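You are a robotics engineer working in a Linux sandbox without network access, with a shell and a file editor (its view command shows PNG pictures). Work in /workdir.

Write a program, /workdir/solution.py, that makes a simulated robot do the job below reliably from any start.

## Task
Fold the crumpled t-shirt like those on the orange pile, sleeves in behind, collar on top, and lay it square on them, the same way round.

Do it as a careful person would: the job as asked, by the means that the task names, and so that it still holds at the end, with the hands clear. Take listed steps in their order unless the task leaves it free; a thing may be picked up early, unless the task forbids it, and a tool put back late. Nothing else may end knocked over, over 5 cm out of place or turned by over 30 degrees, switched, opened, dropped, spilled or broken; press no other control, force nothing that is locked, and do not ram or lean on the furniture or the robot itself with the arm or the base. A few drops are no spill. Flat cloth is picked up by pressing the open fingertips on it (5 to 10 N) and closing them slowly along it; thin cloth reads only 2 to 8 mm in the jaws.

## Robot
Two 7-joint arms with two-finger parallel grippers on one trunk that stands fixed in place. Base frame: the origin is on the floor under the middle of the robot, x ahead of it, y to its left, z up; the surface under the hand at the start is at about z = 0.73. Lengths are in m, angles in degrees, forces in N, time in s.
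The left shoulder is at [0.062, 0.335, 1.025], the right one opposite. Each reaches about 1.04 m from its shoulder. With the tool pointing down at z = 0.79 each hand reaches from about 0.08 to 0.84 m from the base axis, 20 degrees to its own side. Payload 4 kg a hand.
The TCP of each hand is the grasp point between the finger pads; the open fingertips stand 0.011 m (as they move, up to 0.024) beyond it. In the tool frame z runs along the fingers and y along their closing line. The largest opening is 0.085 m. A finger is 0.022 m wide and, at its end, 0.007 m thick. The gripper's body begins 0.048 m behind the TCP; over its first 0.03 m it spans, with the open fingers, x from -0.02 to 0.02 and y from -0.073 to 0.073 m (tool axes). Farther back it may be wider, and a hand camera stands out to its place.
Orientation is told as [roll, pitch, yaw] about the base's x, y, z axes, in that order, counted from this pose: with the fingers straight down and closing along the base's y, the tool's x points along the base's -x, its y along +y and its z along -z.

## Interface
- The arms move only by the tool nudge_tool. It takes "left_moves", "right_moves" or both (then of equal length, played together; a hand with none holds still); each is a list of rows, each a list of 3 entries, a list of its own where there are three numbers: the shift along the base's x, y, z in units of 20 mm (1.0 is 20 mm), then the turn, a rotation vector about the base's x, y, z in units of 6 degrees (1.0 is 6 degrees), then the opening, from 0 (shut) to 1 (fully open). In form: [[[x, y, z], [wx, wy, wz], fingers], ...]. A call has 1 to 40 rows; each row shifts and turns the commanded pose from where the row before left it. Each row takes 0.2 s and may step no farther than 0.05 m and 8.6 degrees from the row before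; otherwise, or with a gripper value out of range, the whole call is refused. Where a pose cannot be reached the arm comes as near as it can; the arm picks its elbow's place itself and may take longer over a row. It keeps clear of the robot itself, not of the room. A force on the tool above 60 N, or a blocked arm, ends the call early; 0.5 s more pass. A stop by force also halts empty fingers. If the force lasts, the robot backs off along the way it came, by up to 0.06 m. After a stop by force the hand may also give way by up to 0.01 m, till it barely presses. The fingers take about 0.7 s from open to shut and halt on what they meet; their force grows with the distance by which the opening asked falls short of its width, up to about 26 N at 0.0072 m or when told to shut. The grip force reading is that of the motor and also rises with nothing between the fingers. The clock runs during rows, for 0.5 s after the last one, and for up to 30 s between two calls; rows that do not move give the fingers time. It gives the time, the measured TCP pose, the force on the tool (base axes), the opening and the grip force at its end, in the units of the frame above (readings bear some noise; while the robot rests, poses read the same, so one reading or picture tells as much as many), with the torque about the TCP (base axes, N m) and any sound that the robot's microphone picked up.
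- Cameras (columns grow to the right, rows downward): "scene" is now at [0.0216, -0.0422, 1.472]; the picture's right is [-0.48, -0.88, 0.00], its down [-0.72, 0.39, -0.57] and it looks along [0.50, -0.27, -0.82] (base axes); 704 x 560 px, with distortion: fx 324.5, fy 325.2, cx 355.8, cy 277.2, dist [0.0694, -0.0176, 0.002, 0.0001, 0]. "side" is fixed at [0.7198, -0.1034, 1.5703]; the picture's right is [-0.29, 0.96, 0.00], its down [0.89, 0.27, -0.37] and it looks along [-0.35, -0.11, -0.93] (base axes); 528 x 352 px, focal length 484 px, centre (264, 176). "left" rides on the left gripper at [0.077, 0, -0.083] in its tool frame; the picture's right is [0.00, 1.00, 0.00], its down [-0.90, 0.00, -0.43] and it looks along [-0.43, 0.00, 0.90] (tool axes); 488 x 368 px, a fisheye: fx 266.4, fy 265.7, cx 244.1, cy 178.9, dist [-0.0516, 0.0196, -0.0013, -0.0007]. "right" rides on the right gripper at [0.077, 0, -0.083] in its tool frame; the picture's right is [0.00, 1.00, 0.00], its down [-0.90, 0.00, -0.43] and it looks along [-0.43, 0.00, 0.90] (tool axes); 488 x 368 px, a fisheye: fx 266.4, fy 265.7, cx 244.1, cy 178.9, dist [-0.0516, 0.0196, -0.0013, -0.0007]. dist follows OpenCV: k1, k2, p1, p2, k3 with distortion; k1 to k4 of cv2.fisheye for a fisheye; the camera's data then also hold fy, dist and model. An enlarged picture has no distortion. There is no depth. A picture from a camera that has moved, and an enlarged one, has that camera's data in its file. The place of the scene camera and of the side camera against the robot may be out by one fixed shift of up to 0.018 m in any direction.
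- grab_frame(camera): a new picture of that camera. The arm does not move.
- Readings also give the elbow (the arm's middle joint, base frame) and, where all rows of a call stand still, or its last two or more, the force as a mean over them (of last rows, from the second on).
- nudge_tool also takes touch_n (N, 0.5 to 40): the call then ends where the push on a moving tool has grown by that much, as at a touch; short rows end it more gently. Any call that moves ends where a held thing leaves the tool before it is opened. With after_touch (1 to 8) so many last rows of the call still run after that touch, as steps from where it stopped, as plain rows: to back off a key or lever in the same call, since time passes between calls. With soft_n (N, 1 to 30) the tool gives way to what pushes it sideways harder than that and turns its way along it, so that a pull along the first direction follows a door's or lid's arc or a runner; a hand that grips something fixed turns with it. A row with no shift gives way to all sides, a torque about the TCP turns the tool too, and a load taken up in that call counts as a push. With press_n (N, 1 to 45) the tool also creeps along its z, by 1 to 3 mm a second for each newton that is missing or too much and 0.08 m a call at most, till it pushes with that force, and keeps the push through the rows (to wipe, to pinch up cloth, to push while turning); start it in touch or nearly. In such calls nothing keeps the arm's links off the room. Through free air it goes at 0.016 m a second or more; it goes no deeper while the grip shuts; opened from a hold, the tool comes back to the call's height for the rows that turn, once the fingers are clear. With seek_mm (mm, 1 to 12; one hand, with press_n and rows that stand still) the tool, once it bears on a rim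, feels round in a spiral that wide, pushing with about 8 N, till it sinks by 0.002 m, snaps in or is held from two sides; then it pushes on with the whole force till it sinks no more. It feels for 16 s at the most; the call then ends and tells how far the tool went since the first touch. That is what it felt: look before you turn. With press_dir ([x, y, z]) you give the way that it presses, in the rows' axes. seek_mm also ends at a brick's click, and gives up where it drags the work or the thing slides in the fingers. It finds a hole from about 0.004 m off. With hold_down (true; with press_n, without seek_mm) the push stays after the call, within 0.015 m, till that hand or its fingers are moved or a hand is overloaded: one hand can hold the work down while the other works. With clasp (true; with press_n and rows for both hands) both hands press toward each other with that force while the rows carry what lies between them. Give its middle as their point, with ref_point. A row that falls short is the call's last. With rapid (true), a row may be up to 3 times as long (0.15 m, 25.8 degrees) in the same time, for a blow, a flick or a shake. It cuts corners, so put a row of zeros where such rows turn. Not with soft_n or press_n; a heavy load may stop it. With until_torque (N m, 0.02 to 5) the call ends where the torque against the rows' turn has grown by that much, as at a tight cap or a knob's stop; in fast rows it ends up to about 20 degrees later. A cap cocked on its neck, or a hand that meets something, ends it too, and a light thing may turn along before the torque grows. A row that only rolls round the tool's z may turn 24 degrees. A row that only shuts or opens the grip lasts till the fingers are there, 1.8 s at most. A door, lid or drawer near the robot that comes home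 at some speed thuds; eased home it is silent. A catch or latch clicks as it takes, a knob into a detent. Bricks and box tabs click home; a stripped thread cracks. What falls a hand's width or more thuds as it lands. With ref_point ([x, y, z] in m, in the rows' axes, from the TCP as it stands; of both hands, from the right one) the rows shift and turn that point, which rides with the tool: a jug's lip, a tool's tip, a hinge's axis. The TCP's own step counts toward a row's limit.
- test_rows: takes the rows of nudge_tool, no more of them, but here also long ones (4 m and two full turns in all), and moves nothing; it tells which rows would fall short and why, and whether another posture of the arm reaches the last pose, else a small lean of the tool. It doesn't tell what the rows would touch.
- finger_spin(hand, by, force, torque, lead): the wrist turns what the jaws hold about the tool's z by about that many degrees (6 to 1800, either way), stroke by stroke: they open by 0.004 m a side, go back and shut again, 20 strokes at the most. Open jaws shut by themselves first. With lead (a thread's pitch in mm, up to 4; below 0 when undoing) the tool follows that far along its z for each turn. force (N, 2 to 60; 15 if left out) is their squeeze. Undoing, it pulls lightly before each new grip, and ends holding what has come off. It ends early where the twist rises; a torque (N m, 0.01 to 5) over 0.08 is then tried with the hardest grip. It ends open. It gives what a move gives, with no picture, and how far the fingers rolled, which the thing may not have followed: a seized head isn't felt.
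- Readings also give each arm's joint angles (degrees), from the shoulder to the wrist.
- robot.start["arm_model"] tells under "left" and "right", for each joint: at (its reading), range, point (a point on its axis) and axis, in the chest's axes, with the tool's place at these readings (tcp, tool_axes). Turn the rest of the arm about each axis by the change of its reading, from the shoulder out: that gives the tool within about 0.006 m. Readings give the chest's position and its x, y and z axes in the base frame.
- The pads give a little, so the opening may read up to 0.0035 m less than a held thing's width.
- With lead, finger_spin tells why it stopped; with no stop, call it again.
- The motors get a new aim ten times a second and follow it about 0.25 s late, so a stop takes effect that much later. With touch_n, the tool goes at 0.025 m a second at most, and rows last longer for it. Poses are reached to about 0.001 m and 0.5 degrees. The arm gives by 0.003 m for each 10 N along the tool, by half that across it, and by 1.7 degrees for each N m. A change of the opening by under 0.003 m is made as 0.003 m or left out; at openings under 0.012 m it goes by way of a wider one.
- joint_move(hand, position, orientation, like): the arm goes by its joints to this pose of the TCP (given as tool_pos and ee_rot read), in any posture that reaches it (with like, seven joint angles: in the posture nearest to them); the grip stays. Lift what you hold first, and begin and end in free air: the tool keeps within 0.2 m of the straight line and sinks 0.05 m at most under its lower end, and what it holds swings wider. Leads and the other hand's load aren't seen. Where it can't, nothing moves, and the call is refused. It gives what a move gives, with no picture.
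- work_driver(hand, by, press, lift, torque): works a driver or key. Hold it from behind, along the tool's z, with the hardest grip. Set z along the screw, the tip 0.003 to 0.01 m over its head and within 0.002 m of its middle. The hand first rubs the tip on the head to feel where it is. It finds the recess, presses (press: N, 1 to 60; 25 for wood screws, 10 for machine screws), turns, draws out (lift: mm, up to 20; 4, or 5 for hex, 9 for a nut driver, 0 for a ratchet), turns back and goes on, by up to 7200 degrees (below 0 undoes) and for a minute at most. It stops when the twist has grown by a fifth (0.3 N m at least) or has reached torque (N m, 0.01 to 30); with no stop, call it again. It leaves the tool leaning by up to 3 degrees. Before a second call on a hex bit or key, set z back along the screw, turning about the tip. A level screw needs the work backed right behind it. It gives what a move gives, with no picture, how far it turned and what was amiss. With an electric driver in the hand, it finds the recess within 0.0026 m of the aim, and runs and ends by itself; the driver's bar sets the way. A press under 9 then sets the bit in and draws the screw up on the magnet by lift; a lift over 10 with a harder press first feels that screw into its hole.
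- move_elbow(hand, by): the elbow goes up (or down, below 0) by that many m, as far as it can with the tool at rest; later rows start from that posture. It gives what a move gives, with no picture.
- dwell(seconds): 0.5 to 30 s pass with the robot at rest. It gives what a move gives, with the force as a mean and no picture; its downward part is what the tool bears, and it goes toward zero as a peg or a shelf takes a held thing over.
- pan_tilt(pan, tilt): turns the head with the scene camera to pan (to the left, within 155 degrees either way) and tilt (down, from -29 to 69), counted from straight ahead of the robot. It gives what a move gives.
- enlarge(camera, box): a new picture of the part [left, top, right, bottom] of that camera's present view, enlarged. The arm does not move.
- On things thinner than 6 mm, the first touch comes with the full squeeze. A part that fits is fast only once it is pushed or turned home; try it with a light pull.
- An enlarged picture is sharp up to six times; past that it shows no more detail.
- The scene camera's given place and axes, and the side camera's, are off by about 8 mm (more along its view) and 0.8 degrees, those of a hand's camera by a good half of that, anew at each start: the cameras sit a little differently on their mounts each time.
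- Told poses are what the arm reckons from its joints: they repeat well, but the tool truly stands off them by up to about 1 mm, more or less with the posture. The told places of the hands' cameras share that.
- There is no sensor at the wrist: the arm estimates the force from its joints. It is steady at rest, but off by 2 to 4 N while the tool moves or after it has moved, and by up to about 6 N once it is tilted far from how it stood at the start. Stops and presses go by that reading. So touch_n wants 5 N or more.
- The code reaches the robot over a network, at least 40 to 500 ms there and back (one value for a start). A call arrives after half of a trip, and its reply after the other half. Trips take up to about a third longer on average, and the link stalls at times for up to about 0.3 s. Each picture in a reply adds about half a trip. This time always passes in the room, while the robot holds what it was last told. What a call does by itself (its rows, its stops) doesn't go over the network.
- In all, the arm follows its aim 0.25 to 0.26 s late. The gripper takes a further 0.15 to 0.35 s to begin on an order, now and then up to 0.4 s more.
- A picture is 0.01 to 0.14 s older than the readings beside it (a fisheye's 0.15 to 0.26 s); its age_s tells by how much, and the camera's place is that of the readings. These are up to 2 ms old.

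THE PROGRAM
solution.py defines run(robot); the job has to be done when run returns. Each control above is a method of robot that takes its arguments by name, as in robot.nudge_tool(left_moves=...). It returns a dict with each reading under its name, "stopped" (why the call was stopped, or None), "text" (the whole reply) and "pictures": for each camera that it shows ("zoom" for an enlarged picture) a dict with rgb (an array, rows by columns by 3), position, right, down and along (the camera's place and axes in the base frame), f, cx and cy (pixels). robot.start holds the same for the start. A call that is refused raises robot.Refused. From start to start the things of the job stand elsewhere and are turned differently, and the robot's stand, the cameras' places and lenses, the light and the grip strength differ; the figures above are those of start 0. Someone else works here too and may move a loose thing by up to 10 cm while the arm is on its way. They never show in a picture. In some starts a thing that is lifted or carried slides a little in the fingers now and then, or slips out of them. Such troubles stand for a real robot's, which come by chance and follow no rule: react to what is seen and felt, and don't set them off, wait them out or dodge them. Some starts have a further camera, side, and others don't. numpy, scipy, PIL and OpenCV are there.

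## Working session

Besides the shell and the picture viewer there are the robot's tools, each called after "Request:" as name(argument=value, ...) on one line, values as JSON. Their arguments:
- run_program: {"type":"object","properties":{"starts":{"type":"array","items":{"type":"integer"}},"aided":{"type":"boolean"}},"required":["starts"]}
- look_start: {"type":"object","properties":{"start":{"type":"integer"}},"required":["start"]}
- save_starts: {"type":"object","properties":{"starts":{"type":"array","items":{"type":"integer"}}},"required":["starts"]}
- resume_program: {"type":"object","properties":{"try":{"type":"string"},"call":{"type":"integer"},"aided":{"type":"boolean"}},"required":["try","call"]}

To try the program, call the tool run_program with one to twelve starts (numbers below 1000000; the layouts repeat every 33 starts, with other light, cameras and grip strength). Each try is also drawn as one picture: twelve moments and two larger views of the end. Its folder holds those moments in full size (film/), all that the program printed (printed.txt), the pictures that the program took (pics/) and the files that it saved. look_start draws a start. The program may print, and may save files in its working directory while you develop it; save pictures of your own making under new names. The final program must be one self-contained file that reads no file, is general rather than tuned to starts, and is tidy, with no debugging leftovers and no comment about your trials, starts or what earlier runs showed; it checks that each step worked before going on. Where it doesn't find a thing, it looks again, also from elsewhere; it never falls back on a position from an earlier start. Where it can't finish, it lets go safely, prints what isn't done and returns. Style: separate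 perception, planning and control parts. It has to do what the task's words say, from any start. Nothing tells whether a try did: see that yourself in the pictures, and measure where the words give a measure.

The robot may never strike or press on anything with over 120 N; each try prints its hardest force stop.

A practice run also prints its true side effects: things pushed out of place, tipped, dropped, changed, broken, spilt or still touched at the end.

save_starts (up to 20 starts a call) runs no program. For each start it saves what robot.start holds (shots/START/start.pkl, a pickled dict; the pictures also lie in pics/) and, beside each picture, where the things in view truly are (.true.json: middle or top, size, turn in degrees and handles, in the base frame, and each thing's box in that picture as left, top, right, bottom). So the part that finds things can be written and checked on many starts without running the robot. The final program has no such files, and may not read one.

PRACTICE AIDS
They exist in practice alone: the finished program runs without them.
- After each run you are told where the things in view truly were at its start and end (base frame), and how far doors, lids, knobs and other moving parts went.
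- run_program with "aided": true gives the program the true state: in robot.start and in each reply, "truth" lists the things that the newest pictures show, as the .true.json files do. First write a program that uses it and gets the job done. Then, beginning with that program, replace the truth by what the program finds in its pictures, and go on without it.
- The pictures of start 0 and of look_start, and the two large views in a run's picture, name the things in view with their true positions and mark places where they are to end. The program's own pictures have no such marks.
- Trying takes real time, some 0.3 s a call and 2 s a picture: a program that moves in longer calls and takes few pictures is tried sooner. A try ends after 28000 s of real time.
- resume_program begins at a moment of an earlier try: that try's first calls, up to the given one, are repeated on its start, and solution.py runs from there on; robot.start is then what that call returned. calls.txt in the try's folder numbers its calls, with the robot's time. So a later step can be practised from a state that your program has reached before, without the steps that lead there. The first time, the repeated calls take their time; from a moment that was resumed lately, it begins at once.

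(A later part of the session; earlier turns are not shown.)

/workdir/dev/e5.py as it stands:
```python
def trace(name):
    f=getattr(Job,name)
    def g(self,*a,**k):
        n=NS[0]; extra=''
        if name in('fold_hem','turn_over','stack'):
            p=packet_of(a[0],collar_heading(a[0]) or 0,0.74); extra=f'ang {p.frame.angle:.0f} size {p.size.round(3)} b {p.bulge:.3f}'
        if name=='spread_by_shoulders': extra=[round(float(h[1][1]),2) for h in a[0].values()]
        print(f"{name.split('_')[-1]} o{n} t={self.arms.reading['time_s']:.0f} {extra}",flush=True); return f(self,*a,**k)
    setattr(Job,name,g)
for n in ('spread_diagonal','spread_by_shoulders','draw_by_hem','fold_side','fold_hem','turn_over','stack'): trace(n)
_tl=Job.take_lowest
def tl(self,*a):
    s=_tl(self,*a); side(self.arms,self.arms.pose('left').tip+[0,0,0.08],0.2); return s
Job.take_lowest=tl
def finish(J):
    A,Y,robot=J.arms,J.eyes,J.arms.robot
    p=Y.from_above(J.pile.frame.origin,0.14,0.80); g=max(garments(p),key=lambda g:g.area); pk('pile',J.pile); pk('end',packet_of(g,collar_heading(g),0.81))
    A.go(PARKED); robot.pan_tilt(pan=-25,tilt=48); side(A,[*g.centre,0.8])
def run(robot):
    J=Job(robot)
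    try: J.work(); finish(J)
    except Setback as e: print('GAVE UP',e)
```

View /workdir/dev/v/a.png

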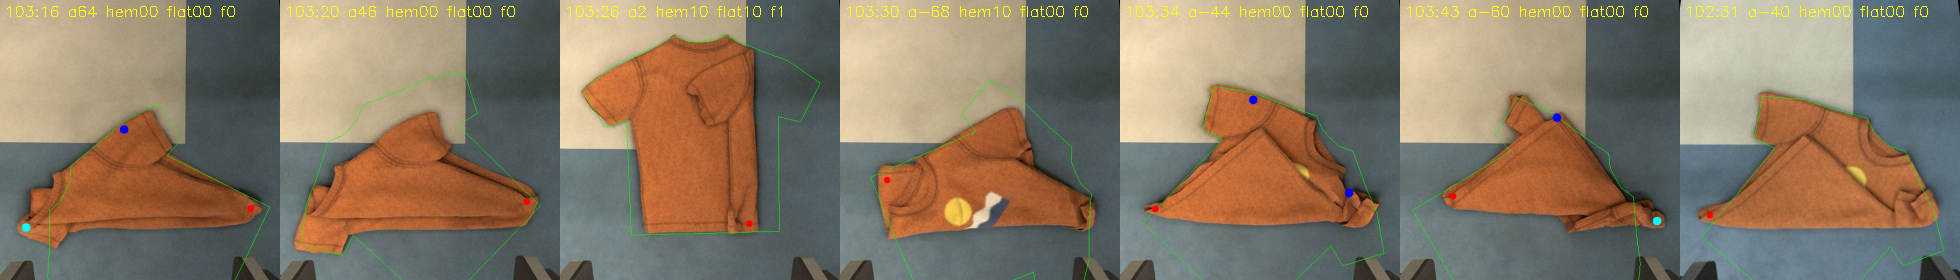

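Request:
run_program(starts=[100,102,103,104,106,107,108,109])

```text
start 100: the program ran to its end; ended at 533 s after 233 calls; force stops 0; side effects: none; picture: runs/034_start100/film.png
truly, at the start (base frame, m): crumpled t-shirt middle [0.643, -0.061, 0.75], its own corners (two of the hem, then the upper outer ends) [[0.716, -0.15, 0.732], [0.609, -0.091, 0.731], [0.634, 0.005, 0.731], [0.722, -0.058, 0.737]], the middle of its top edge [0.67, -0.1, 0.742], 26% lying open; folded orange t-shirt middle [0.66, -0.336, 0.78], turned -90.0 degrees; folded orange t-shirt middle [0.666, -0.331, 0.76], turned -89.0 degrees; folded orange t-shirt middle [0.658, -0.34, 0.74], turned -91.0 degrees; red peg middle [0.57, 0.387, 0.774], turned -90.0 degrees; red peg middle [0.61, 0.387, 0.774], turned -90.0 degrees
truly, at the end (base frame, m): crumpled t-shirt middle [0.441, 0.04, 0.736], its own corners (two of the hem, then the upper outer ends) [[0.385, 0.237, 0.741], [0.507, 0.06, 0.731], [0.398, -0.151, 0.735], [0.57, 0.17, 0.732]], the middle of its top edge [0.535, -0.041, 0.732], 63% lying open; red peg middle [0.57, 0.387, 0.774], turned -90.0 degrees; red peg middle [0.61, 0.387, 0.774], turned -90.0 degrees; red peg middle [0.65, 0.387, 0.774], turned -90.0 degrees; red peg middle [0.69, 0.387, 0.774], turned -90.0 degrees
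diagonal o4 t=51 
shoulders o8 t=117 [0.14, -0.14]
   short 140.5 {'left': 0.025, 'right': 0.037}
hem o9 t=148 
side o10 t=164 
shoulders o11 t=192 [0.14, -0.17]
   STOP 210.6 stopped in row 12 (right hand): the held thing left the tool; the commanded pose is now the measured
Trying again, as the right hand holds no cloth.
diagonal o13 t=236 
diagonal o17 t=293 
   short 297.5 {'right': 0.016}
   short 298.7 {'right': 0.059}
   swing right True 304.3 
   short 307.5 {'right': 0.021}
Trying again, as the right hand cannot get to [0.38 0.22 0.83].
diagonal o20 t=323 
   short 328.6 {'right': 0.017}
   short 329.6 {'right': 0.061}
   swing right False 329.6 
Trying again, as the right hand cannot get to [0.38 0.22 0.83].
diagonal o23 t=348 
   short 354.1 {'right': 0.07}
Trying again, as a hand did not get to the cloth.
diagonal o26 t=371 
   short 374.6 {'right': 0.019}
   short 375.6 {'right': 0.061}
   swing right True 380.5 
   STOP 383.8 stopped in row 1 (right hand): the arm was blocked (upper arm on something outside); the commanded p
Trying again, as the right hand cannot get to [0.38 0.22 0.83].
diagonal o29 t=398 
   short 405.0 {'right': 0.063}
Trying again, as a hand did not get to the cloth.
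   STOP 406.7 stopped in row 1 (right hand): the arm was blocked (hand on the other arm); the commanded pose is no
   short 407.9 {'right': 0.024}
   STOP 411.7 stopped in row 11 (right hand): the arm was blocked (upper arm on something outside); the commanded 
   swing right True 416.0 
diagonal o32 t=426 
   short 432.7 {'right': 0.04}
   short 436.4 {'right': 0.585}
Trying again, as the right hand holds no cloth.
   STOP 443.0 stopped in row 9 (right hand): the arm was blocked (forearm on something outside); the commanded pos
   swing left True 446.6 
   swing right True 453.9 
diagonal o35 t=464 
   short 468.7 {'right': 0.021}
   swing right True 474.4 
   short 477.4 {'right': 0.02}
Trying again, as the right hand cannot get to [0.38 0.22 0.83].
diagonal o38 t=493 
   short 502.2 {'right': 0.066}
Trying again, as the right hand holds no cloth.
   STOP 512.8 stopped in row 11 (right hand): the arm was blocked (upper arm on something outside); the commanded 
   swing left True 515.1 
   swing right True 521.0 
GAVE UP the shirt would not fold neatly

start 102: the program ran to its end; ended at 480 s after 211 calls; force stops 0; side effects: none; picture: runs/034_start102/film.png
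truly, at the start (base frame, m): crumpled t-shirt middle [0.572, -0.098, 0.75], its own corners (two of the hem, then the upper outer ends) [[0.646, -0.185, 0.732], [0.538, -0.128, 0.731], [0.56, -0.032, 0.731], [0.651, -0.093, 0.737]], the middle of its top edge [0.599, -0.136, 0.742], 27% lying open; folded orange t-shirt middle [0.61, -0.386, 0.78], turned -90.0 degrees; folded orange t-shirt middle [0.615, -0.382, 0.76], turned -89.0 degrees; folded orange t-shirt middle [0.608, -0.39, 0.74], turned -91.0 degrees; red peg middle [0.52, 0.337, 0.774], turned -90.0 degrees; red peg middle [0.56, 0.337, 0.774], turned -90.0 degrees; red peg middle [0.6, 0.337, 0.774], turned -90.0 degrees
truly, at the end (base frame, m): crumpled t-shirt middle [0.529, 0.018, 0.735], its own corners (two of the hem, then the upper outer ends) [[0.356, -0.029, 0.744], [0.355, 0.11, 0.742], [0.606, 0.197, 0.738], [0.595, 0.021, 0.757]], the middle of its top edge [0.682, 0.003, 0.732], 73% lying open; red peg middle [0.52, 0.337, 0.774], turned -90.0 degrees; red peg middle [0.56, 0.337, 0.774], turned -90.0 degrees; red peg middle [0.6, 0.337, 0.774], turned -90.0 degrees; red peg middle [0.64, 0.337, 0.774], turned -90.0 degrees; red peg middle [0.68, 0.337, 0.774], turned -90.0 degrees; red peg middle [0.72, 0.337, 0.774], turned -90.0 degrees
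diagonal o4 t=45 
shoulders o8 t=90 [0.14, -0.14]
   short 110.2 {'left': 0.002, 'right': 0.017}
hem o9 t=118 
side o10 t=133 
side o11 t=156 
hem o12 t=182 ang 2 size [0.352 0.156] b 0.008
over o13 t=210 ang 3 size [0.179 0.158] b 0.006
stack o14 t=236 ang -175 size [0.191 0.173] b 0.007
   STOP 257.0 stopped in row 33 (right hand): the arm was blocked (upper arm on something outside); the commanded 
Trying again, as a carry was cut short (stopped in row 33 (right hand): the arm was blocked (upper arm on something outside); the commanded pose is now the measured one).
diagonal o17 t=276 
Trying again, as the right hand holds no cloth.
diagonal o19 t=301 
diagonal o23 t=350 
shoulders o27 t=399 [0.17, -0.14]
hem o28 t=431 
side o29 t=445 
   short 467.6 {'left': 0.04, 'right': 0.035}
   short 468.4 {'left': 0.078, 'right': 0.04}
   short 469.7 {'left': 0.336}
   short 470.5 {'left': 0.09}
   swing left True 477.0 
GAVE UP the shirt would not fold neatly

start 103: the program ran to its end; ended at 285 s after 120 calls; force stops 0; side effects: none; picture: runs/034_start103/film.png
truly, at the start (base frame, m): crumpled t-shirt middle [0.569, -0.178, 0.75], its own corners (two of the hem, then the upper outer ends) [[0.615, -0.283, 0.732], [0.528, -0.197, 0.731], [0.579, -0.112, 0.731], [0.646, -0.197, 0.737]], the middle of its top edge [0.584, -0.222, 0.742], 26% lying open; folded orange t-shirt middle [0.61, -0.436, 0.78], turned -90.0 degrees; folded orange t-shirt middle [0.615, -0.432, 0.76], turned -89.0 degrees; folded orange t-shirt middle [0.608, -0.44, 0.74], turned -91.0 degrees; red peg middle [0.56, 0.287, 0.774], turned -90.0 degrees; red peg middle [0.52, 0.287, 0.774], turned -90.0 degrees; red peg middle [0.6, 0.287, 0.774], turned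 -90.0 degrees; red peg middle [0.64, 0.287, 0.774], turned -90.0 degrees; red peg middle [0.68, 0.287, 0.774], turned -90.0 degrees; red peg middle [0.72, 0.287, 0.774], turned -90.0 degrees
truly, at the end (base frame, m): crumpled t-shirt middle [0.6, -0.442, 0.802], its own corners (two of the hem, then the upper outer ends) [[0.691, -0.417, 0.798], [0.676, -0.473, 0.801], [0.625, -0.407, 0.799], [0.611, -0.466, 0.803]], the middle of its top edge [0.687, -0.447, 0.801], 28% lying open; red peg middle [0.52, 0.287, 0.774], turned -90.0 degrees; red peg middle [0.56, 0.287, 0.774], turned -90.0 degrees; red peg middle [0.6, 0.287, 0.774], turned -90.0 degrees; red peg middle [0.64, 0.287, 0.774], turned -90.0 degrees; folded orange t-shirt middle [0.601, -0.442, 0.78], turned -93.0 degrees; folded orange t-shirt middle [0.615, -0.432, 0.76], turned -89.0 degrees; folded orange t-shirt middle [0.608, -0.44, 0.74], turned -91.0 degrees; red peg middle [0.68, 0.287, 0.774], turned -90.0 degrees; red peg middle [0.72, 0.287, 0.774], turned -90.0 degrees
diagonal o4 t=48 
shoulders o8 t=101 [0.14, -0.14]
   short 126.2 {'left': 0.036, 'right': 0.026}
hem o9 t=133 
side o10 t=147 
side o11 t=174 
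hem o12 t=201 ang 2 size [0.358 0.153] b 0.010
over o13 t=227 ang -1 size [0.186 0.159] b 0.003
stack o14 t=254 ang 184 size [0.178 0.163] b 0.003
   pile at [ 0.612 -0.437] ang -1.5 size [0.167 0.158] bulge 0.003
   end at [ 0.608 -0.444] ang -2.0 size [0.183 0.165] bulge 0.005

start 104: the program ran to its end; ended at 450 s after 199 calls; force stops 0; side effects: none; picture: runs/034_start104/film.png
truly, at the start (base frame, m): crumpled t-shirt middle [0.561, -0.1, 0.75], its own corners (two of the hem, then the upper outer ends) [[0.619, -0.199, 0.732], [0.523, -0.125, 0.731], [0.563, -0.034, 0.731], [0.64, -0.11, 0.737]], the middle of its top edge [0.582, -0.143, 0.742], 26% lying open; folded orange t-shirt middle [0.61, -0.386, 0.78], turned -90.0 degrees; folded orange t-shirt middle [0.615, -0.382, 0.76], turned -89.0 degrees; folded orange t-shirt middle [0.608, -0.39, 0.74], turned -91.0 degrees; red peg middle [0.52, 0.337, 0.774], turned -90.0 degrees; red peg middle [0.56, 0.337, 0.774], turned -90.0 degrees
truly, at the end (base frame, m): crumpled t-shirt middle [0.49, -0.021, 0.745], its own corners (two of the hem, then the upper outer ends) [[0.414, -0.054, 0.736], [0.416, -0.007, 0.739], [0.478, -0.057, 0.739], [0.479, 0.011, 0.743]], the middle of its top edge [0.406, -0.018, 0.732], 23% lying open; red peg middle [0.52, 0.337, 0.774], turned -90.0 degrees; red peg middle [0.56, 0.337, 0.774], turned -90.0 degrees; red peg middle [0.6, 0.337, 0.774], turned -90.0 degrees; red peg middle [0.64, 0.337, 0.774], turned -90.0 degrees; red peg middle [0.68, 0.337, 0.774], turned -90.0 degrees; red peg middle [0.72, 0.337, 0.774], turned -90.0 degrees
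diagonal o4 t=44 
shoulders o8 t=90 [0.14, -0.14]
hem o9 t=122 
side o10 t=135 
side o11 t=157 
diagonal o12 t=178 
shoulders o16 t=231 [0.1, -0.14]
   short 252.7 {'left': 0.025, 'right': 0.002}
diagonal o17 t=260 
shoulders o21 t=309 [0.14, -0.14]
hem o22 t=339 
side o23 t=353 
side o24 t=374 
hem o25 t=401 ang 2 size [0.348 0.135] b 0.009
over o26 t=425 ang -2 size [0.17  0.139] b 0.001
GAVE UP the shirt would not fold neatly

start 106: the program ran to its end; ended at 592 s after 236 calls; force stops 0; side effects: none; picture: runs/034_start106/film.png
truly, at the start (base frame, m): crumpled t-shirt middle [0.587, -0.076, 0.75], its own corners (two of the hem, then the upper outer ends) [[0.683, -0.138, 0.732], [0.563, -0.114, 0.731], [0.559, -0.015, 0.731], [0.662, -0.049, 0.737]], the middle of its top edge [0.624, -0.104, 0.742], 27% lying open; folded orange t-shirt middle [0.66, -0.336, 0.78], turned -90.0 degrees; folded orange t-shirt middle [0.665, -0.332, 0.76], turned -89.0 degrees; folded orange t-shirt middle [0.658, -0.34, 0.74], turned -91.0 degrees; red peg middle [0.57, 0.387, 0.774], turned -90.0 degrees; red peg middle [0.61, 0.387, 0.774], turned -90.0 degrees
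truly, at the end (base frame, m): crumpled t-shirt middle [0.639, 0.02, 0.735], its own corners (two of the hem, then the upper outer ends) [[0.453, -0.093, 0.732], [0.484, 0.152, 0.741], [0.737, 0.183, 0.737], [0.719, -0.178, 0.733]], the middle of its top edge [0.784, 0.021, 0.732], 90% lying open; red peg middle [0.57, 0.387, 0.774], turned -90.0 degrees; red peg middle [0.61, 0.387, 0.774], turned -90.0 degrees; red peg middle [0.65, 0.387, 0.774], turned -90.0 degrees; red peg middle [0.69, 0.387, 0.774], turned -90.0 degrees
diagonal o4 t=45 
Trying again, as the left hand holds no cloth.
diagonal o9 t=108 
shoulders o13 t=163 [0.14, -0.14]
   STOP 179.0 stopped in row 14 (right hand): the arm was blocked; the commanded pose is now the measured one
Trying again, as a carry was cut short (stopped in row 14 (right hand): the arm was blocked; the commanded pose is now the measured one).
diagonal o15 t=202 
shoulders o19 t=259 [0.14, -0.14]
   STOP 264.5 stopped in row 15 (right hand): the arm was blocked (upper arm on something outside); the commanded 
   swing left True 270.4 
   STOP 275.4 stopped in row 2 (right hand): the arm was blocked; the commanded pose is now the measured one
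   swing right True 278.8 
   short 297.2 {'left': 0.001, 'right': 0.025}
shoulders o20 t=305 [0.14, -0.14]
   short 331.6 {'left': 0.025, 'right': 0.034}
hem o21 t=338 
diagonal o22 t=353 
shoulders o26 t=413 [0.14, -0.14]
   short 438.4 {'left': 0.024, 'right': 0.038}
hem o27 t=446 
shoulders o28 t=459 [0.14, -0.14]
   short 479.3 {'left': 0.025, 'right': 0.034}
hem o29 t=486 
diagonal o30 t=501 
shoulders o34 t=558 [0.14, -0.14]
   short 583.4 {'left': 0.001, 'right': 0.026}
GAVE UP the shirt would not fold neatly

start 107: the program ran to its end; ended at 701 s after 325 calls; force stops 0; side effects: none; picture: runs/034_start107/film.png
truly, at the start (base frame, m): crumpled t-shirt middle [0.571, -0.248, 0.75], its own corners (two of the hem, then the upper outer ends) [[0.612, -0.355, 0.732], [0.529, -0.265, 0.731], [0.583, -0.182, 0.731], [0.647, -0.27, 0.737]], the middle of its top edge [0.584, -0.293, 0.742], 26% lying open; folded orange t-shirt middle [0.56, -0.536, 0.78], turned -90.0 degrees; folded orange t-shirt middle [0.565, -0.532, 0.76], turned -89.0 degrees; folded orange t-shirt middle [0.558, -0.54, 0.74], turned -91.0 degrees; red peg middle [0.47, 0.187, 0.774], turned -90.0 degrees; red peg middle [0.51, 0.187, 0.774], turned -90.0 degrees; red peg middle [0.55, 0.187, 0.774], turned -90.0 degrees; red peg middle [0.59, 0.187, 0.774], turned -90.0 degrees; red peg middle [0.63, 0.187, 0.774], turned -90.0 degrees; red peg middle [0.67, 0.187, 0.774], turned -90.0 degrees
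truly, at the end (base frame, m): crumpled t-shirt middle [0.444, -0.132, 0.736], its own corners (two of the hem, then the upper outer ends) [[0.475, -0.154, 0.732], [0.411, -0.308, 0.742], [0.614, -0.223, 0.731], [0.349, 0.071, 0.732]], the middle of its top edge [0.532, -0.027, 0.732], 71% lying open; red peg middle [0.47, 0.187, 0.774], turned -90.0 degrees; red peg middle [0.51, 0.187, 0.774], turned -90.0 degrees; red peg middle [0.55, 0.187, 0.774], turned -90.0 degrees; red peg middle [0.59, 0.187, 0.774], turned -90.0 degrees; red peg middle [0.63, 0.187, 0.774], turned -90.0 degrees; red peg middle [0.67, 0.187, 0.774], turned -90.0 degrees
diagonal o4 t=45 
shoulders o8 t=96 [0.14, -0.14]
   short 119.1 {'left': 0.024, 'right': 0.001}
diagonal o9 t=126 
diagonal o13 t=183 
diagonal o17 t=235 
shoulders o21 t=288 [0.14, -0.14]
   short 307.3 {'left': 0.026, 'right': 0.001}
diagonal o22 t=315 
Trying again, as the left hand holds no cloth.
diagonal o28 t=368 
diagonal o32 t=421 
diagonal o36 t=470 
diagonal o40 t=518 
diagonal o44 t=571 
diagonal o48 t=613 
diagonal o52 t=659 
GAVE UP the shirt would not fold neatly

start 108: the program ran to its end; ended at 286 s after 120 calls; force stops 0; side effects: none; picture: runs/034_start108/film.png
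truly, at the start (base frame, m): crumpled t-shirt middle [0.57, -0.168, 0.75], its own corners (two of the hem, then the upper outer ends) [[0.628, -0.268, 0.732], [0.532, -0.192, 0.731], [0.572, -0.102, 0.731], [0.649, -0.179, 0.737]], the middle of its top edge [0.591, -0.211, 0.742], 26% lying open; folded orange t-shirt middle [0.56, -0.436, 0.78], turned -90.0 degrees; folded orange t-shirt middle [0.565, -0.432, 0.76], turned -89.0 degrees; folded orange t-shirt middle [0.558, -0.44, 0.74], turned -91.0 degrees; red peg middle [0.55, 0.287, 0.774], turned -90.0 degrees; red peg middle [0.51, 0.287, 0.774], turned -90.0 degrees; red peg middle [0.59, 0.287, 0.774], turned -90.0 degrees; red peg middle [0.47, 0.287, 0.774], turned -90.0 degrees; red peg middle [0.63, 0.287, 0.774], turned -90.0 degrees; red peg middle [0.67, 0.287, 0.774], turned -90.0 degrees
truly, at the end (base frame, m): crumpled t-shirt middle [0.549, -0.436, 0.802], its own corners (two of the hem, then the upper outer ends) [[0.632, -0.411, 0.801], [0.628, -0.453, 0.8], [0.564, -0.389, 0.8], [0.562, -0.425, 0.801]], the middle of its top edge [0.64, -0.444, 0.801], 27% lying open; red peg middle [0.47, 0.287, 0.774], turned -90.0 degrees; red peg middle [0.51, 0.287, 0.774], turned -90.0 degrees; red peg middle [0.55, 0.287, 0.774], turned -90.0 degrees; red peg middle [0.59, 0.287, 0.774], turned -90.0 degrees; folded orange t-shirt middle [0.556, -0.44, 0.78], turned -92.0 degrees; folded orange t-shirt middle [0.565, -0.432, 0.76], turned -89.0 degrees; red peg middle [0.63, 0.287, 0.774], turned -90.0 degrees; folded orange t-shirt middle [0.558, -0.44, 0.74], turned -91.0 degrees; red peg middle [0.67, 0.287, 0.774], turned -90.0 degrees
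diagonal o4 t=48 
shoulders o8 t=95 [0.14, -0.14]
hem o9 t=129 
side o10 t=144 
side o11 t=171 
hem o12 t=194 ang 1 size [0.347 0.139] b 0.007
over o13 t=228 ang -0 size [0.167 0.144] b 0.002
stack o14 t=254 ang 177 size [0.17  0.145] b 0.002
   pile at [ 0.563 -0.436] ang -1.3 size [0.165 0.157] bulge 0.003
   end at [ 0.563 -0.439] ang -1.4 size [0.176 0.151] bulge 0.003

start 109: the program ran to its end; ended at 271 s after 122 calls; force stops 0; side effects: none; picture: runs/034_start109/film.png
truly, at the start (base frame, m): crumpled t-shirt middle [0.627, -0.085, 0.75], its own corners (two of the hem, then the upper outer ends) [[0.686, -0.183, 0.732], [0.589, -0.109, 0.731], [0.628, -0.018, 0.731], [0.706, -0.094, 0.737]], the middle of its top edge [0.648, -0.127, 0.742], 26% lying open; red peg middle [0.57, 0.387, 0.774], turned -90.0 degrees; red peg middle [0.61, 0.387, 0.774], turned -90.0 degrees; red peg middle [0.65, 0.387, 0.774], turned -90.0 degrees; red peg middle [0.69, 0.387, 0.774], turned -90.0 degrees; red peg middle [0.73, 0.387, 0.774], turned -90.0 degrees; folded orange t-shirt middle [0.66, -0.336, 0.78], turned -90.0 degrees; red peg middle [0.77, 0.387, 0.774], turned -90.0 degrees; folded orange t-shirt middle [0.665, -0.332, 0.76], turned -89.0 degrees; folded orange t-shirt middle [0.658, -0.34, 0.74], turned -91.0 degrees
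truly, at the end (base frame, m): crumpled t-shirt middle [0.655, -0.355, 0.802], its own corners (two of the hem, then the upper outer ends) [[0.744, -0.327, 0.798], [0.721, -0.421, 0.802], [0.694, -0.328, 0.799], [0.676, -0.348, 0.8]], the middle of its top edge [0.739, -0.382, 0.795], 29% lying open; red peg middle [0.57, 0.387, 0.774], turned -90.0 degrees; red peg middle [0.61, 0.387, 0.774], turned -90.0 degrees; red peg middle [0.65, 0.387, 0.774], turned -90.0 degrees; folded orange t-shirt middle [0.651, -0.339, 0.78], turned -93.0 degrees; red peg middle [0.69, 0.387, 0.774], turned -90.0 degrees; folded orange t-shirt middle [0.665, -0.332, 0.76], turned -89.0 degrees; folded orange t-shirt middle [0.658, -0.34, 0.74], turned -91.0 degrees
   STOP 30.7 stopped in row 9 (right hand): the arm was blocked (upper arm on something outside); the commanded p
   swing right True 34.7 
diagonal o4 t=52 
shoulders o8 t=101 [0.14, -0.14]
   short 125.3 {'left': 0.025, 'right': 0.034}
hem o9 t=132 
side o10 t=144 
side o11 t=165 
hem o12 t=189 ang 2 size [0.362 0.151] b 0.005
over o13 t=217 ang 2 size [0.176 0.154] b 0.004
stack o14 t=243 ang 180 size [0.183 0.161] b 0.005
   pile at [ 0.661 -0.341] ang -1.5 size [0.17  0.161] bulge 0.003
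   end at [ 0.664 -0.357] ang -11.3 size [0.181 0.178] bulge 0.010
```

```bash
cd /workdir; ls; ls runs | tail -20; wc -l dev/src/*.py dev/dbg.py dev/e5.py
```

```text
__pycache__
dev
pics
runs
shots
solution.py
start0
028_start7
028_start8
029_start7
030_start7
031_start100
031_start101
031_start102
031_start103
031_start104
031_start105
032_start8
033_start8
034_start100
034_start102
034_start103
034_start104
034_start106
034_start107
034_start108
034_start109
   68 dev/src/a_head.py
  122 dev/src/b_view.py
  162 dev/src/c_find.py
  109 dev/src/c_fit.py
  184 dev/src/d_plan.py
  178 dev/src/e_control.py
  305 dev/src/f_job.py
   64 dev/dbg.py
   22 dev/e5.py
 1214 total
```

```bash
cd /workdir; cat dev/src/a_head.py dev/src/b_view.py dev/src/c_find.py
```

```text
from dataclasses import dataclass, replace
from enum import IntEnum
from functools import cache, cached_property

import cv2
import numpy as np
from scipy import ndimage
from scipy.interpolate import CubicHermiteSpline
from scipy.optimize import least_squares
from scipy.spatial.transform import Rotation

SIDE = {"left": 1, "right": -1}
HANDS = tuple(SIDE)
SHOULDER = {"left": np.array([0.062, 0.335, 1.025]), "right": np.array([0.062, -0.335, 1.025])}
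TABLE_Z = 0.73          # nominal; the fingertips feel the true height at every pinch
TIP = 0.024             # the shut fingertips stand this far beyond the TCP
UPPER_ARM, FOREARM = 0.421, 0.314
WRIST = 0.31            # from the TCP back to the wrist's centre
WRIST_REACH = 0.705     # from the shoulder to the wrist, with the elbow still bent
JAW = 0.085             # largest opening
CAMERA_IN_TOOL = np.array([0.077, 0.0, -0.083])

# Half the outline of the flat shirt: u from the hem to the collar, v from its middle line to the side.
PATTERN = np.array([(0.0, 0.0), (0.0, 0.127), (0.197, 0.130), (0.187, 0.168), (0.252, 0.204), (0.292, 0.148),
                    (0.310, 0.104), (0.339, 0.043), (0.329, 0.02), (0.328, 0.0)])
HEM_CORNER, ARMPIT, CUFF_LOW, CUFF_HIGH, _, SHOULDER_SEAM, COLLAR_TIP = PATTERN[1:8]
CUFF_WIDTH = float(np.linalg.norm(CUFF_HIGH - CUFF_LOW))


def unit(degrees):
    return np.array([np.cos(np.radians(degrees)), np.sin(np.radians(degrees))])


def heading(vector):
    return float(np.degrees(np.arctan2(vector[1], vector[0])))


def wrap(degrees, period=360.0):
    return (degrees + period / 2) % period - period / 2


def length(vector):
    return float(np.linalg.norm(vector))


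def cross(a, b):
    return a[..., 0] * b[..., 1] - a[..., 1] * b[..., 0]


def at_height(xy, z):
    return np.array([xy[0], xy[1], z])


@dataclass(frozen=True)
class Frame:
    """Plane coordinates: u runs along `angle`, v to the left of it."""
    origin: np.ndarray
    angle: float

    @property
    def axes(self):
        return np.array([unit(self.angle), unit(self.angle + 90)])

    def world(self, uv):
        return self.origin + np.asarray(uv, float) @ self.axes

    def local(self, xy):
        return (np.asarray(xy, float) - self.origin) @ self.axes.T


# ---------------------------------------------------------------- perception: pictures

class View:
    """A picture with its camera. `mount` is a shift and a turn that correct its pose, in its own axes."""

    def __init__(self, picture, mount=(0.0,) * 6):
        self.picture = picture
        self.rgb = np.ascontiguousarray(picture["rgb"], np.uint8)
        told = np.array([picture["right"], picture["down"], picture["along"]], float)
        self.axes = Rotation.from_rotvec(mount[3:]).as_matrix() @ told
        self.position = np.asarray(picture["position"], float) + np.asarray(mount[:3]) @ told

    def project(self, points):
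        """Pixels at which points of the base frame are seen."""
        x, y, z = np.moveaxis((np.asarray(points, float) - self.position) @ self.axes.T, -1, 0)
        lens = self.picture
        if lens.get("model") == "fisheye":
            radius = np.maximum(np.hypot(x, y), 1e-9)
            theta = np.arctan2(radius, z)
            scale = theta * np.polyval([*lens["dist"][::-1], 1.0], theta ** 2) / radius
            a, b = x * scale, y * scale
        else:
            a, b = (np.clip(c / np.maximum(z, 1e-3), -1.8, 1.8) for c in (x, y))
            if lens.get("dist") is not None:
                k1, k2, p1, p2, k3 = lens["dist"]
                r2 = a * a + b * b
                scale = np.polyval([k3, k2, k1, 1.0], r2)
                a, b = (a * scale + 2 * p1 * a * b + p2 * (r2 + 2 * a * a),
                        b * scale + 2 * p2 * a * b + p1 * (r2 + 2 * b * b))
        return np.stack([a * lens["f"] + lens["cx"], b * lens.get("fy", lens["f"]) + lens["cy"]], -1)

    def box_round(self, points):
        """The part of the picture that holds these points, for `enlarge`."""
        pixels = self.project(points)
        size = np.array(self.rgb.shape[1::-1])
        low, high = np.clip(pixels.min(0), 0, size - 16), np.clip(pixels.max(0), 16, size)
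        return [int(low[0]), int(low[1]), int(high[0]), int(high[1])]

    def shifted(self, xy, z_from, z_to):
        """Where a point that seems to lie at xy on one level lies if it is on another."""
        scale = (self.position[2] - z_to) / (self.position[2] - z_from)
        return self.position[:2] + (np.asarray(xy) - self.position[:2]) * scale


class Plan:
    """A view redrawn to scale on a plane: by default the level one at height z, x upward and y to the left."""

    def __init__(self, view, centre, reach, z=TABLE_Z, cell=0.001, plane=None):
        self.view, self.z, self.cell = view, z, cell
        self.plane = np.array([[0, 0, z], [1, 0, 0], [0, 1, 0]] if plane is None else plane, float)
        self.corner = np.asarray(centre[:2], float) + reach
        count = int(round(2 * reach / cell))
        self.grid = self.world(np.stack(np.mgrid[:count, :count], -1))
        pixels = view.project(self.in_space(self.grid)).astype(np.float32) - 0.5
        self.rgb = cv2.remap(view.rgb, pixels[..., 0], pixels[..., 1], cv2.INTER_LINEAR)
        self.seen = self.rgb.any(-1)
        logs = np.log(cv2.GaussianBlur(self.rgb.astype(np.float32), (0, 0), 0.8) + 4)
        self.red = logs[..., 0] - logs[..., 1]
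        self.yellow = logs[..., 1] - logs[..., 2]
        self.light = logs[..., 0]

    def in_space(self, xy):
        return self.plane[0] + np.asarray(xy) @ self.plane[1:]

    def world(self, cells):
        return self.corner - np.asarray(cells) * self.cell

    def cells(self, xy):
        return (self.corner - np.asarray(xy)) / self.cell

    def sample(self, layer, xy):
        rows_columns = np.moveaxis(self.cells(xy), -1, 0)
        return ndimage.map_coordinates(np.asarray(layer, np.float32), rows_columns, order=1, mode="nearest")

    def disc(self, radius):
        size = 2 * int(round(radius / self.cell)) + 1
        return cv2.getStructuringElement(cv2.MORPH_ELLIPSE, (size, size))

    def opened(self, mask, radius):
        return cv2.morphologyEx(mask.astype(np.uint8), cv2.MORPH_OPEN, self.disc(radius)) > 0

    def closed(self, mask, radius):
        return cv2.morphologyEx(mask.astype(np.uint8), cv2.MORPH_CLOSE, self.disc(radius)) > 0

    def patches(self, mask, least_area):
        labels, count = ndimage.label(mask)
        areas = np.bincount(labels.ravel(), minlength=count + 1) * self.cell ** 2
        return [Patch(self, labels == k) for k in range(1, count + 1) if areas[k] >= least_area]


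class Patch:
    """A connected region of a plan."""

    def __init__(self, plan, mask):
        self.plan, self.mask = plan, mask
        self.points = plan.world(np.argwhere(mask))
        self.centre = self.points.mean(0)
        self.area = len(self.points) * plan.cell ** 2

    def holds(self, xy):
        return self.plan.sample(self.mask, np.atleast_2d(xy)) > 0.5

    @cached_property
    def depth(self):
        """For each cell, how far inside the border it is; below zero outside."""
        inside, outside = ndimage.distance_transform_edt(self.mask), ndimage.distance_transform_edt(~self.mask)
        return (np.where(self.mask, inside - 0.5, 0.5 - outside) * self.plan.cell).astype(np.float32)

    def outline(self, spacing=0.001):
        """The border, counterclockwise and evenly spaced."""
        contours, _ = cv2.findContours(self.mask.astype(np.uint8), cv2.RETR_EXTERNAL, cv2.CHAIN_APPROX_NONE)
        ring = self.plan.world(max(contours, key=len)[:, 0, ::-1])
        ring = ndimage.gaussian_filter1d(ring, 1.5, axis=0, mode="wrap")
        ahead = np.roll(ring, -1, 0)
        if np.sum(ring[:, 0] * ahead[:, 1] - ring[:, 1] * ahead[:, 0]) < 0:
            ring = ring[::-1]
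        ring = np.vstack([ring, ring[:1]])
        run = np.r_[0, np.cumsum(np.linalg.norm(np.diff(ring, axis=0), axis=1))]
        stations = np.arange(0, run[-1], spacing)
        return np.stack([np.interp(stations, run, ring[:, k]) for k in (0, 1)], -1)


# ---------------------------------------------------------------- perception: things

def is_warm(plan):
    """Orange or yellow, also where the picture is overexposed."""
    return (plan.red + plan.yellow > 0.55) | ((plan.rgb[..., 0] > 245) & (plan.yellow > 0.28))


def garments(plan, leave_out=False, least_area=0.005):
    """The orange garments in a plan, with their print filled in."""
    warm = is_warm(plan) & (plan.red < 1.2 * plan.yellow + 0.3) & np.logical_not(leave_out)
    orange = warm & (plan.red > 0.38)
    found = plan.patches(ndimage.binary_fill_holes(plan.opened(warm, 0.002)), least_area)
    return [patch for patch in found if orange[patch.mask].mean() > 0.35]


def sun_on(garment):
    """The yellow disc of the print, if it shows."""
    plan = garment.plan
    yellow = garment.mask & (plan.red < 0.5 * np.median(plan.red[garment.mask])) & is_warm(plan)
    discs = plan.patches(plan.opened(yellow, 0.005), 0.0002)
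    return max(discs, key=lambda disc: disc.area) if discs else None


def collar_heading(garment):
    """Which way the collar lies from the print: the sun stands over the waves. None unless both show."""
    sun = sun_on(garment)
    if sun is None:
        return None
    rays = np.array([unit(angle) for angle in range(0, 360, 5)])
    waves = sum(garment.plan.sample(~is_warm(garment.plan), sun.centre + radius * rays)
                for radius in (0.035, 0.04, 0.045, 0.05))
    return heading(-waves @ rays) if waves.sum() > 15 else None


@dataclass(frozen=True)
class Packet:
    """A folded shirt: a frame in its middle with u toward the collar, its length and width, and its top's height.
    `bulge` is how far anything sticks out at its sides."""
    garment: Patch
    frame: Frame
    size: np.ndarray
    top: float
    bulge: float = 0.0

    def corner(self, along, across):
        return self.frame.world(self.size / 2 * [along, across])

    def distance(self, xy):
        return np.linalg.norm(np.maximum(np.abs(self.frame.local(xy)) - self.size / 2, 0), axis=-1)


def borders(garment, frame, stations):
    """The v of the right and of the left border at each station along u."""
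    across = np.arange(-0.25, 0.25, 0.001)
    inside = garment.plan.sample(garment.mask, frame.world(np.stack(np.meshgrid(stations, across), -1))) > 0.5
    return np.array([across[inside.argmax(0)], across[-1 - inside[::-1].argmax(0)]])


def packet_of(garment, rough_angle, top):
    """The box of a folded garment, along its line of symmetry."""
    ring, turns = garment.outline(), np.arange(10.0, 171.0, 10.0)
    sine = np.sin(np.radians(turns))

    def lopsidedness(angle):
        excess = np.max(ring @ unit(angle + turns), 0) - np.max(ring @ unit(angle - turns), 0)
        return np.sum(np.abs(excess - sine * (excess @ sine) / (sine @ sine)))

    frame = Frame(garment.centre, float(min(rough_angle + np.arange(-20, 20.1, 0.5), key=lopsidedness)))
    (near, right), (far, left) = frame.local(ring).min(0), frame.local(ring).max(0)
    sides = np.median(borders(garment, frame, np.linspace(near + 0.02, far - 0.035, 30)), axis=1)
    return Packet(garment, Frame(frame.world([(near + far) / 2, sides.mean()]), frame.angle),
                  np.array([far - near, sides[1] - sides[0]]), top, max(sides[0] - right, left - sides[1]))


def locate_and_calibrate(sightings, guess):
    """From (picture, pixel) pairs of one point: that point, the camera's mount and the worst misfit in pixels."""
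    spread = np.array([0.003] * 3 + [np.radians(0.3)] * 3)

    def misfit(x):
        seen = [View(picture, x[3:] * spread).project(x[:3]) - pixel for picture, pixel in sightings]
        return np.r_[np.ravel(seen) / 0.4, x[3:]]

    fit = least_squares(misfit, np.r_[guess, np.zeros(6)], x_scale=[0.003] * 3 + [1] * 6)
    return fit.x[:3], fit.x[3:] * spread, 0.4 * np.abs(fit.fun[:-6]).max()


def free_table(plan, clothes):
    """The x of the table's front edge, and the y of the first thing that stands to the left of the clothes."""
    cloth = np.any([patch.mask for patch in clothes], axis=0)
    away = ndimage.distance_transform_edt(~cloth) * plan.cell
    tint = (plan.red + plan.yellow)[(away > 0.02) & (away < 0.08) & plan.seen]
    bare = plan.opened(plan.seen & (plan.red + plan.yellow < 0.5 * np.percentile(tint, 35)), 0.015)
    top = np.vstack([patch.points for patch in plan.patches(bare, 0.02) if away[patch.mask].min() < 0.12])
    lowest = min(patch.centre[1] for patch in clothes)
    lane = top[(top[:, 1] > lowest) & (top[:, 1] < lowest + 0.6)]
    front = float(np.percentile(lane[:, 0], 0.5))
    others = plan.world(np.argwhere(plan.opened(is_warm(plan) & (away > 0.02), 0.004)))
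    others = others[(others[:, 0] > front + 0.05) & (others[:, 0] < 0.85) & (others[:, 1] > lowest + 0.3)]
    return front, float(others[:, 1].min()) if len(others) else np.inf


@dataclass(frozen=True)
class Corner:
    """A corner of an outline. Its edges are unit vectors away from it; `runs` tells how far they stay straight."""
    point: np.ndarray
    edges: np.ndarray
    runs: tuple
    flaw: float


def corners_of(patch, widest=120.0):
    """The sharp corners that stick out of an outline."""
    ring = patch.outline()
    arms = [[np.roll(ring, -sign * step, 0) for step in (6, 15, 24)] for sign in (1, -1)]
    edges = np.stack([(far - near) / np.linalg.norm(far - near, axis=1)[:, None] for near, _, far in arms], 1)
    sine = cross(edges[:, 0], edges[:, 1])
    angle = np.degrees(np.arctan2(sine, np.sum(edges[:, 0] * edges[:, 1], 1)))
    meet = arms[0][0] + edges[:, 0] * (cross(arms[1][0] - arms[0][0], edges[:, 1]) / np.maximum(sine, 0.1))[:, None]
    bend = sum(np.linalg.norm(middle - (near + far) / 2, axis=1) for near, middle, far in arms)
    flaw = np.linalg.norm(meet - ring, axis=1) / 0.003 + bend / 0.002
    flaw[(angle < 35) | (angle > widest)] = np.inf
    found = []
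    for k in np.flatnonzero((flaw == ndimage.minimum_filter1d(flaw, 31, mode="wrap")) & (flaw < 4)):
        runs = tuple(straight_run(np.roll(ring, -k, 0)[::sign][3:]) for sign in (1, -1))
        found.append(Corner((meet[k] + ring[k]) / 2, edges[k], runs, float(flaw[k])))
    return found


def straight_run(border):
    """How far a border runs before it turns off."""
    for end in range(12, min(len(border), 260), 3):
        chord = border[end] - border[0]
        if np.abs(cross(border[:end] - border[0], chord)).max() > (0.002 + 0.03 * length(chord)) * length(chord):
            break
    return length(border[end] - border[0])


def stitching(plan, corner, k):
    """How much darker the cloth is where a hem's stitches would run along one edge of a corner."""
    edge, other = corner.edges[k], corner.edges[1 - k]
    inward = other - (other @ edge) * edge
    offsets = np.arange(0.005, 0.0205, 0.0005)
    spots = (corner.point + np.arange(0.006, 0.03, 0.002)[:, None, None] * edge
             + offsets[None, :, None] * inward / length(inward))
    profile = np.median(plan.sample(plan.light, spots), axis=0)
    return float(np.max(np.minimum(profile[:-12], profile[12:]) - profile[6:-6]))


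def hem_corners(garment):
    """The corners that may be the hem's, the likeliest first, each with the hem as its first edge."""
    found, rated = corners_of(garment), []
    for corner in found:
        lines = [stitching(garment.plan, corner, k) for k in (0, 1)]
        k = int(np.argmax(lines))
        hem, side = corner.edges[k], corner.edges[1 - k]
        cuff = any(length(other.point - corner.point - CUFF_WIDTH * hem) < 0.025 for other in found)
        merit = (min(lines[k] / 0.04, 2) + min(corner.runs[k], 0.1) / 0.05 + min(corner.runs[1 - k], 0.08) / 0.05
                 - corner.flaw - 4 * abs(hem @ side) - 4 * cuff)
        rated.append((merit, Corner(corner.point, np.array([hem, side]), corner.runs, corner.flaw)))
    return sorted(rated, key=lambda pair: -pair[0])
```

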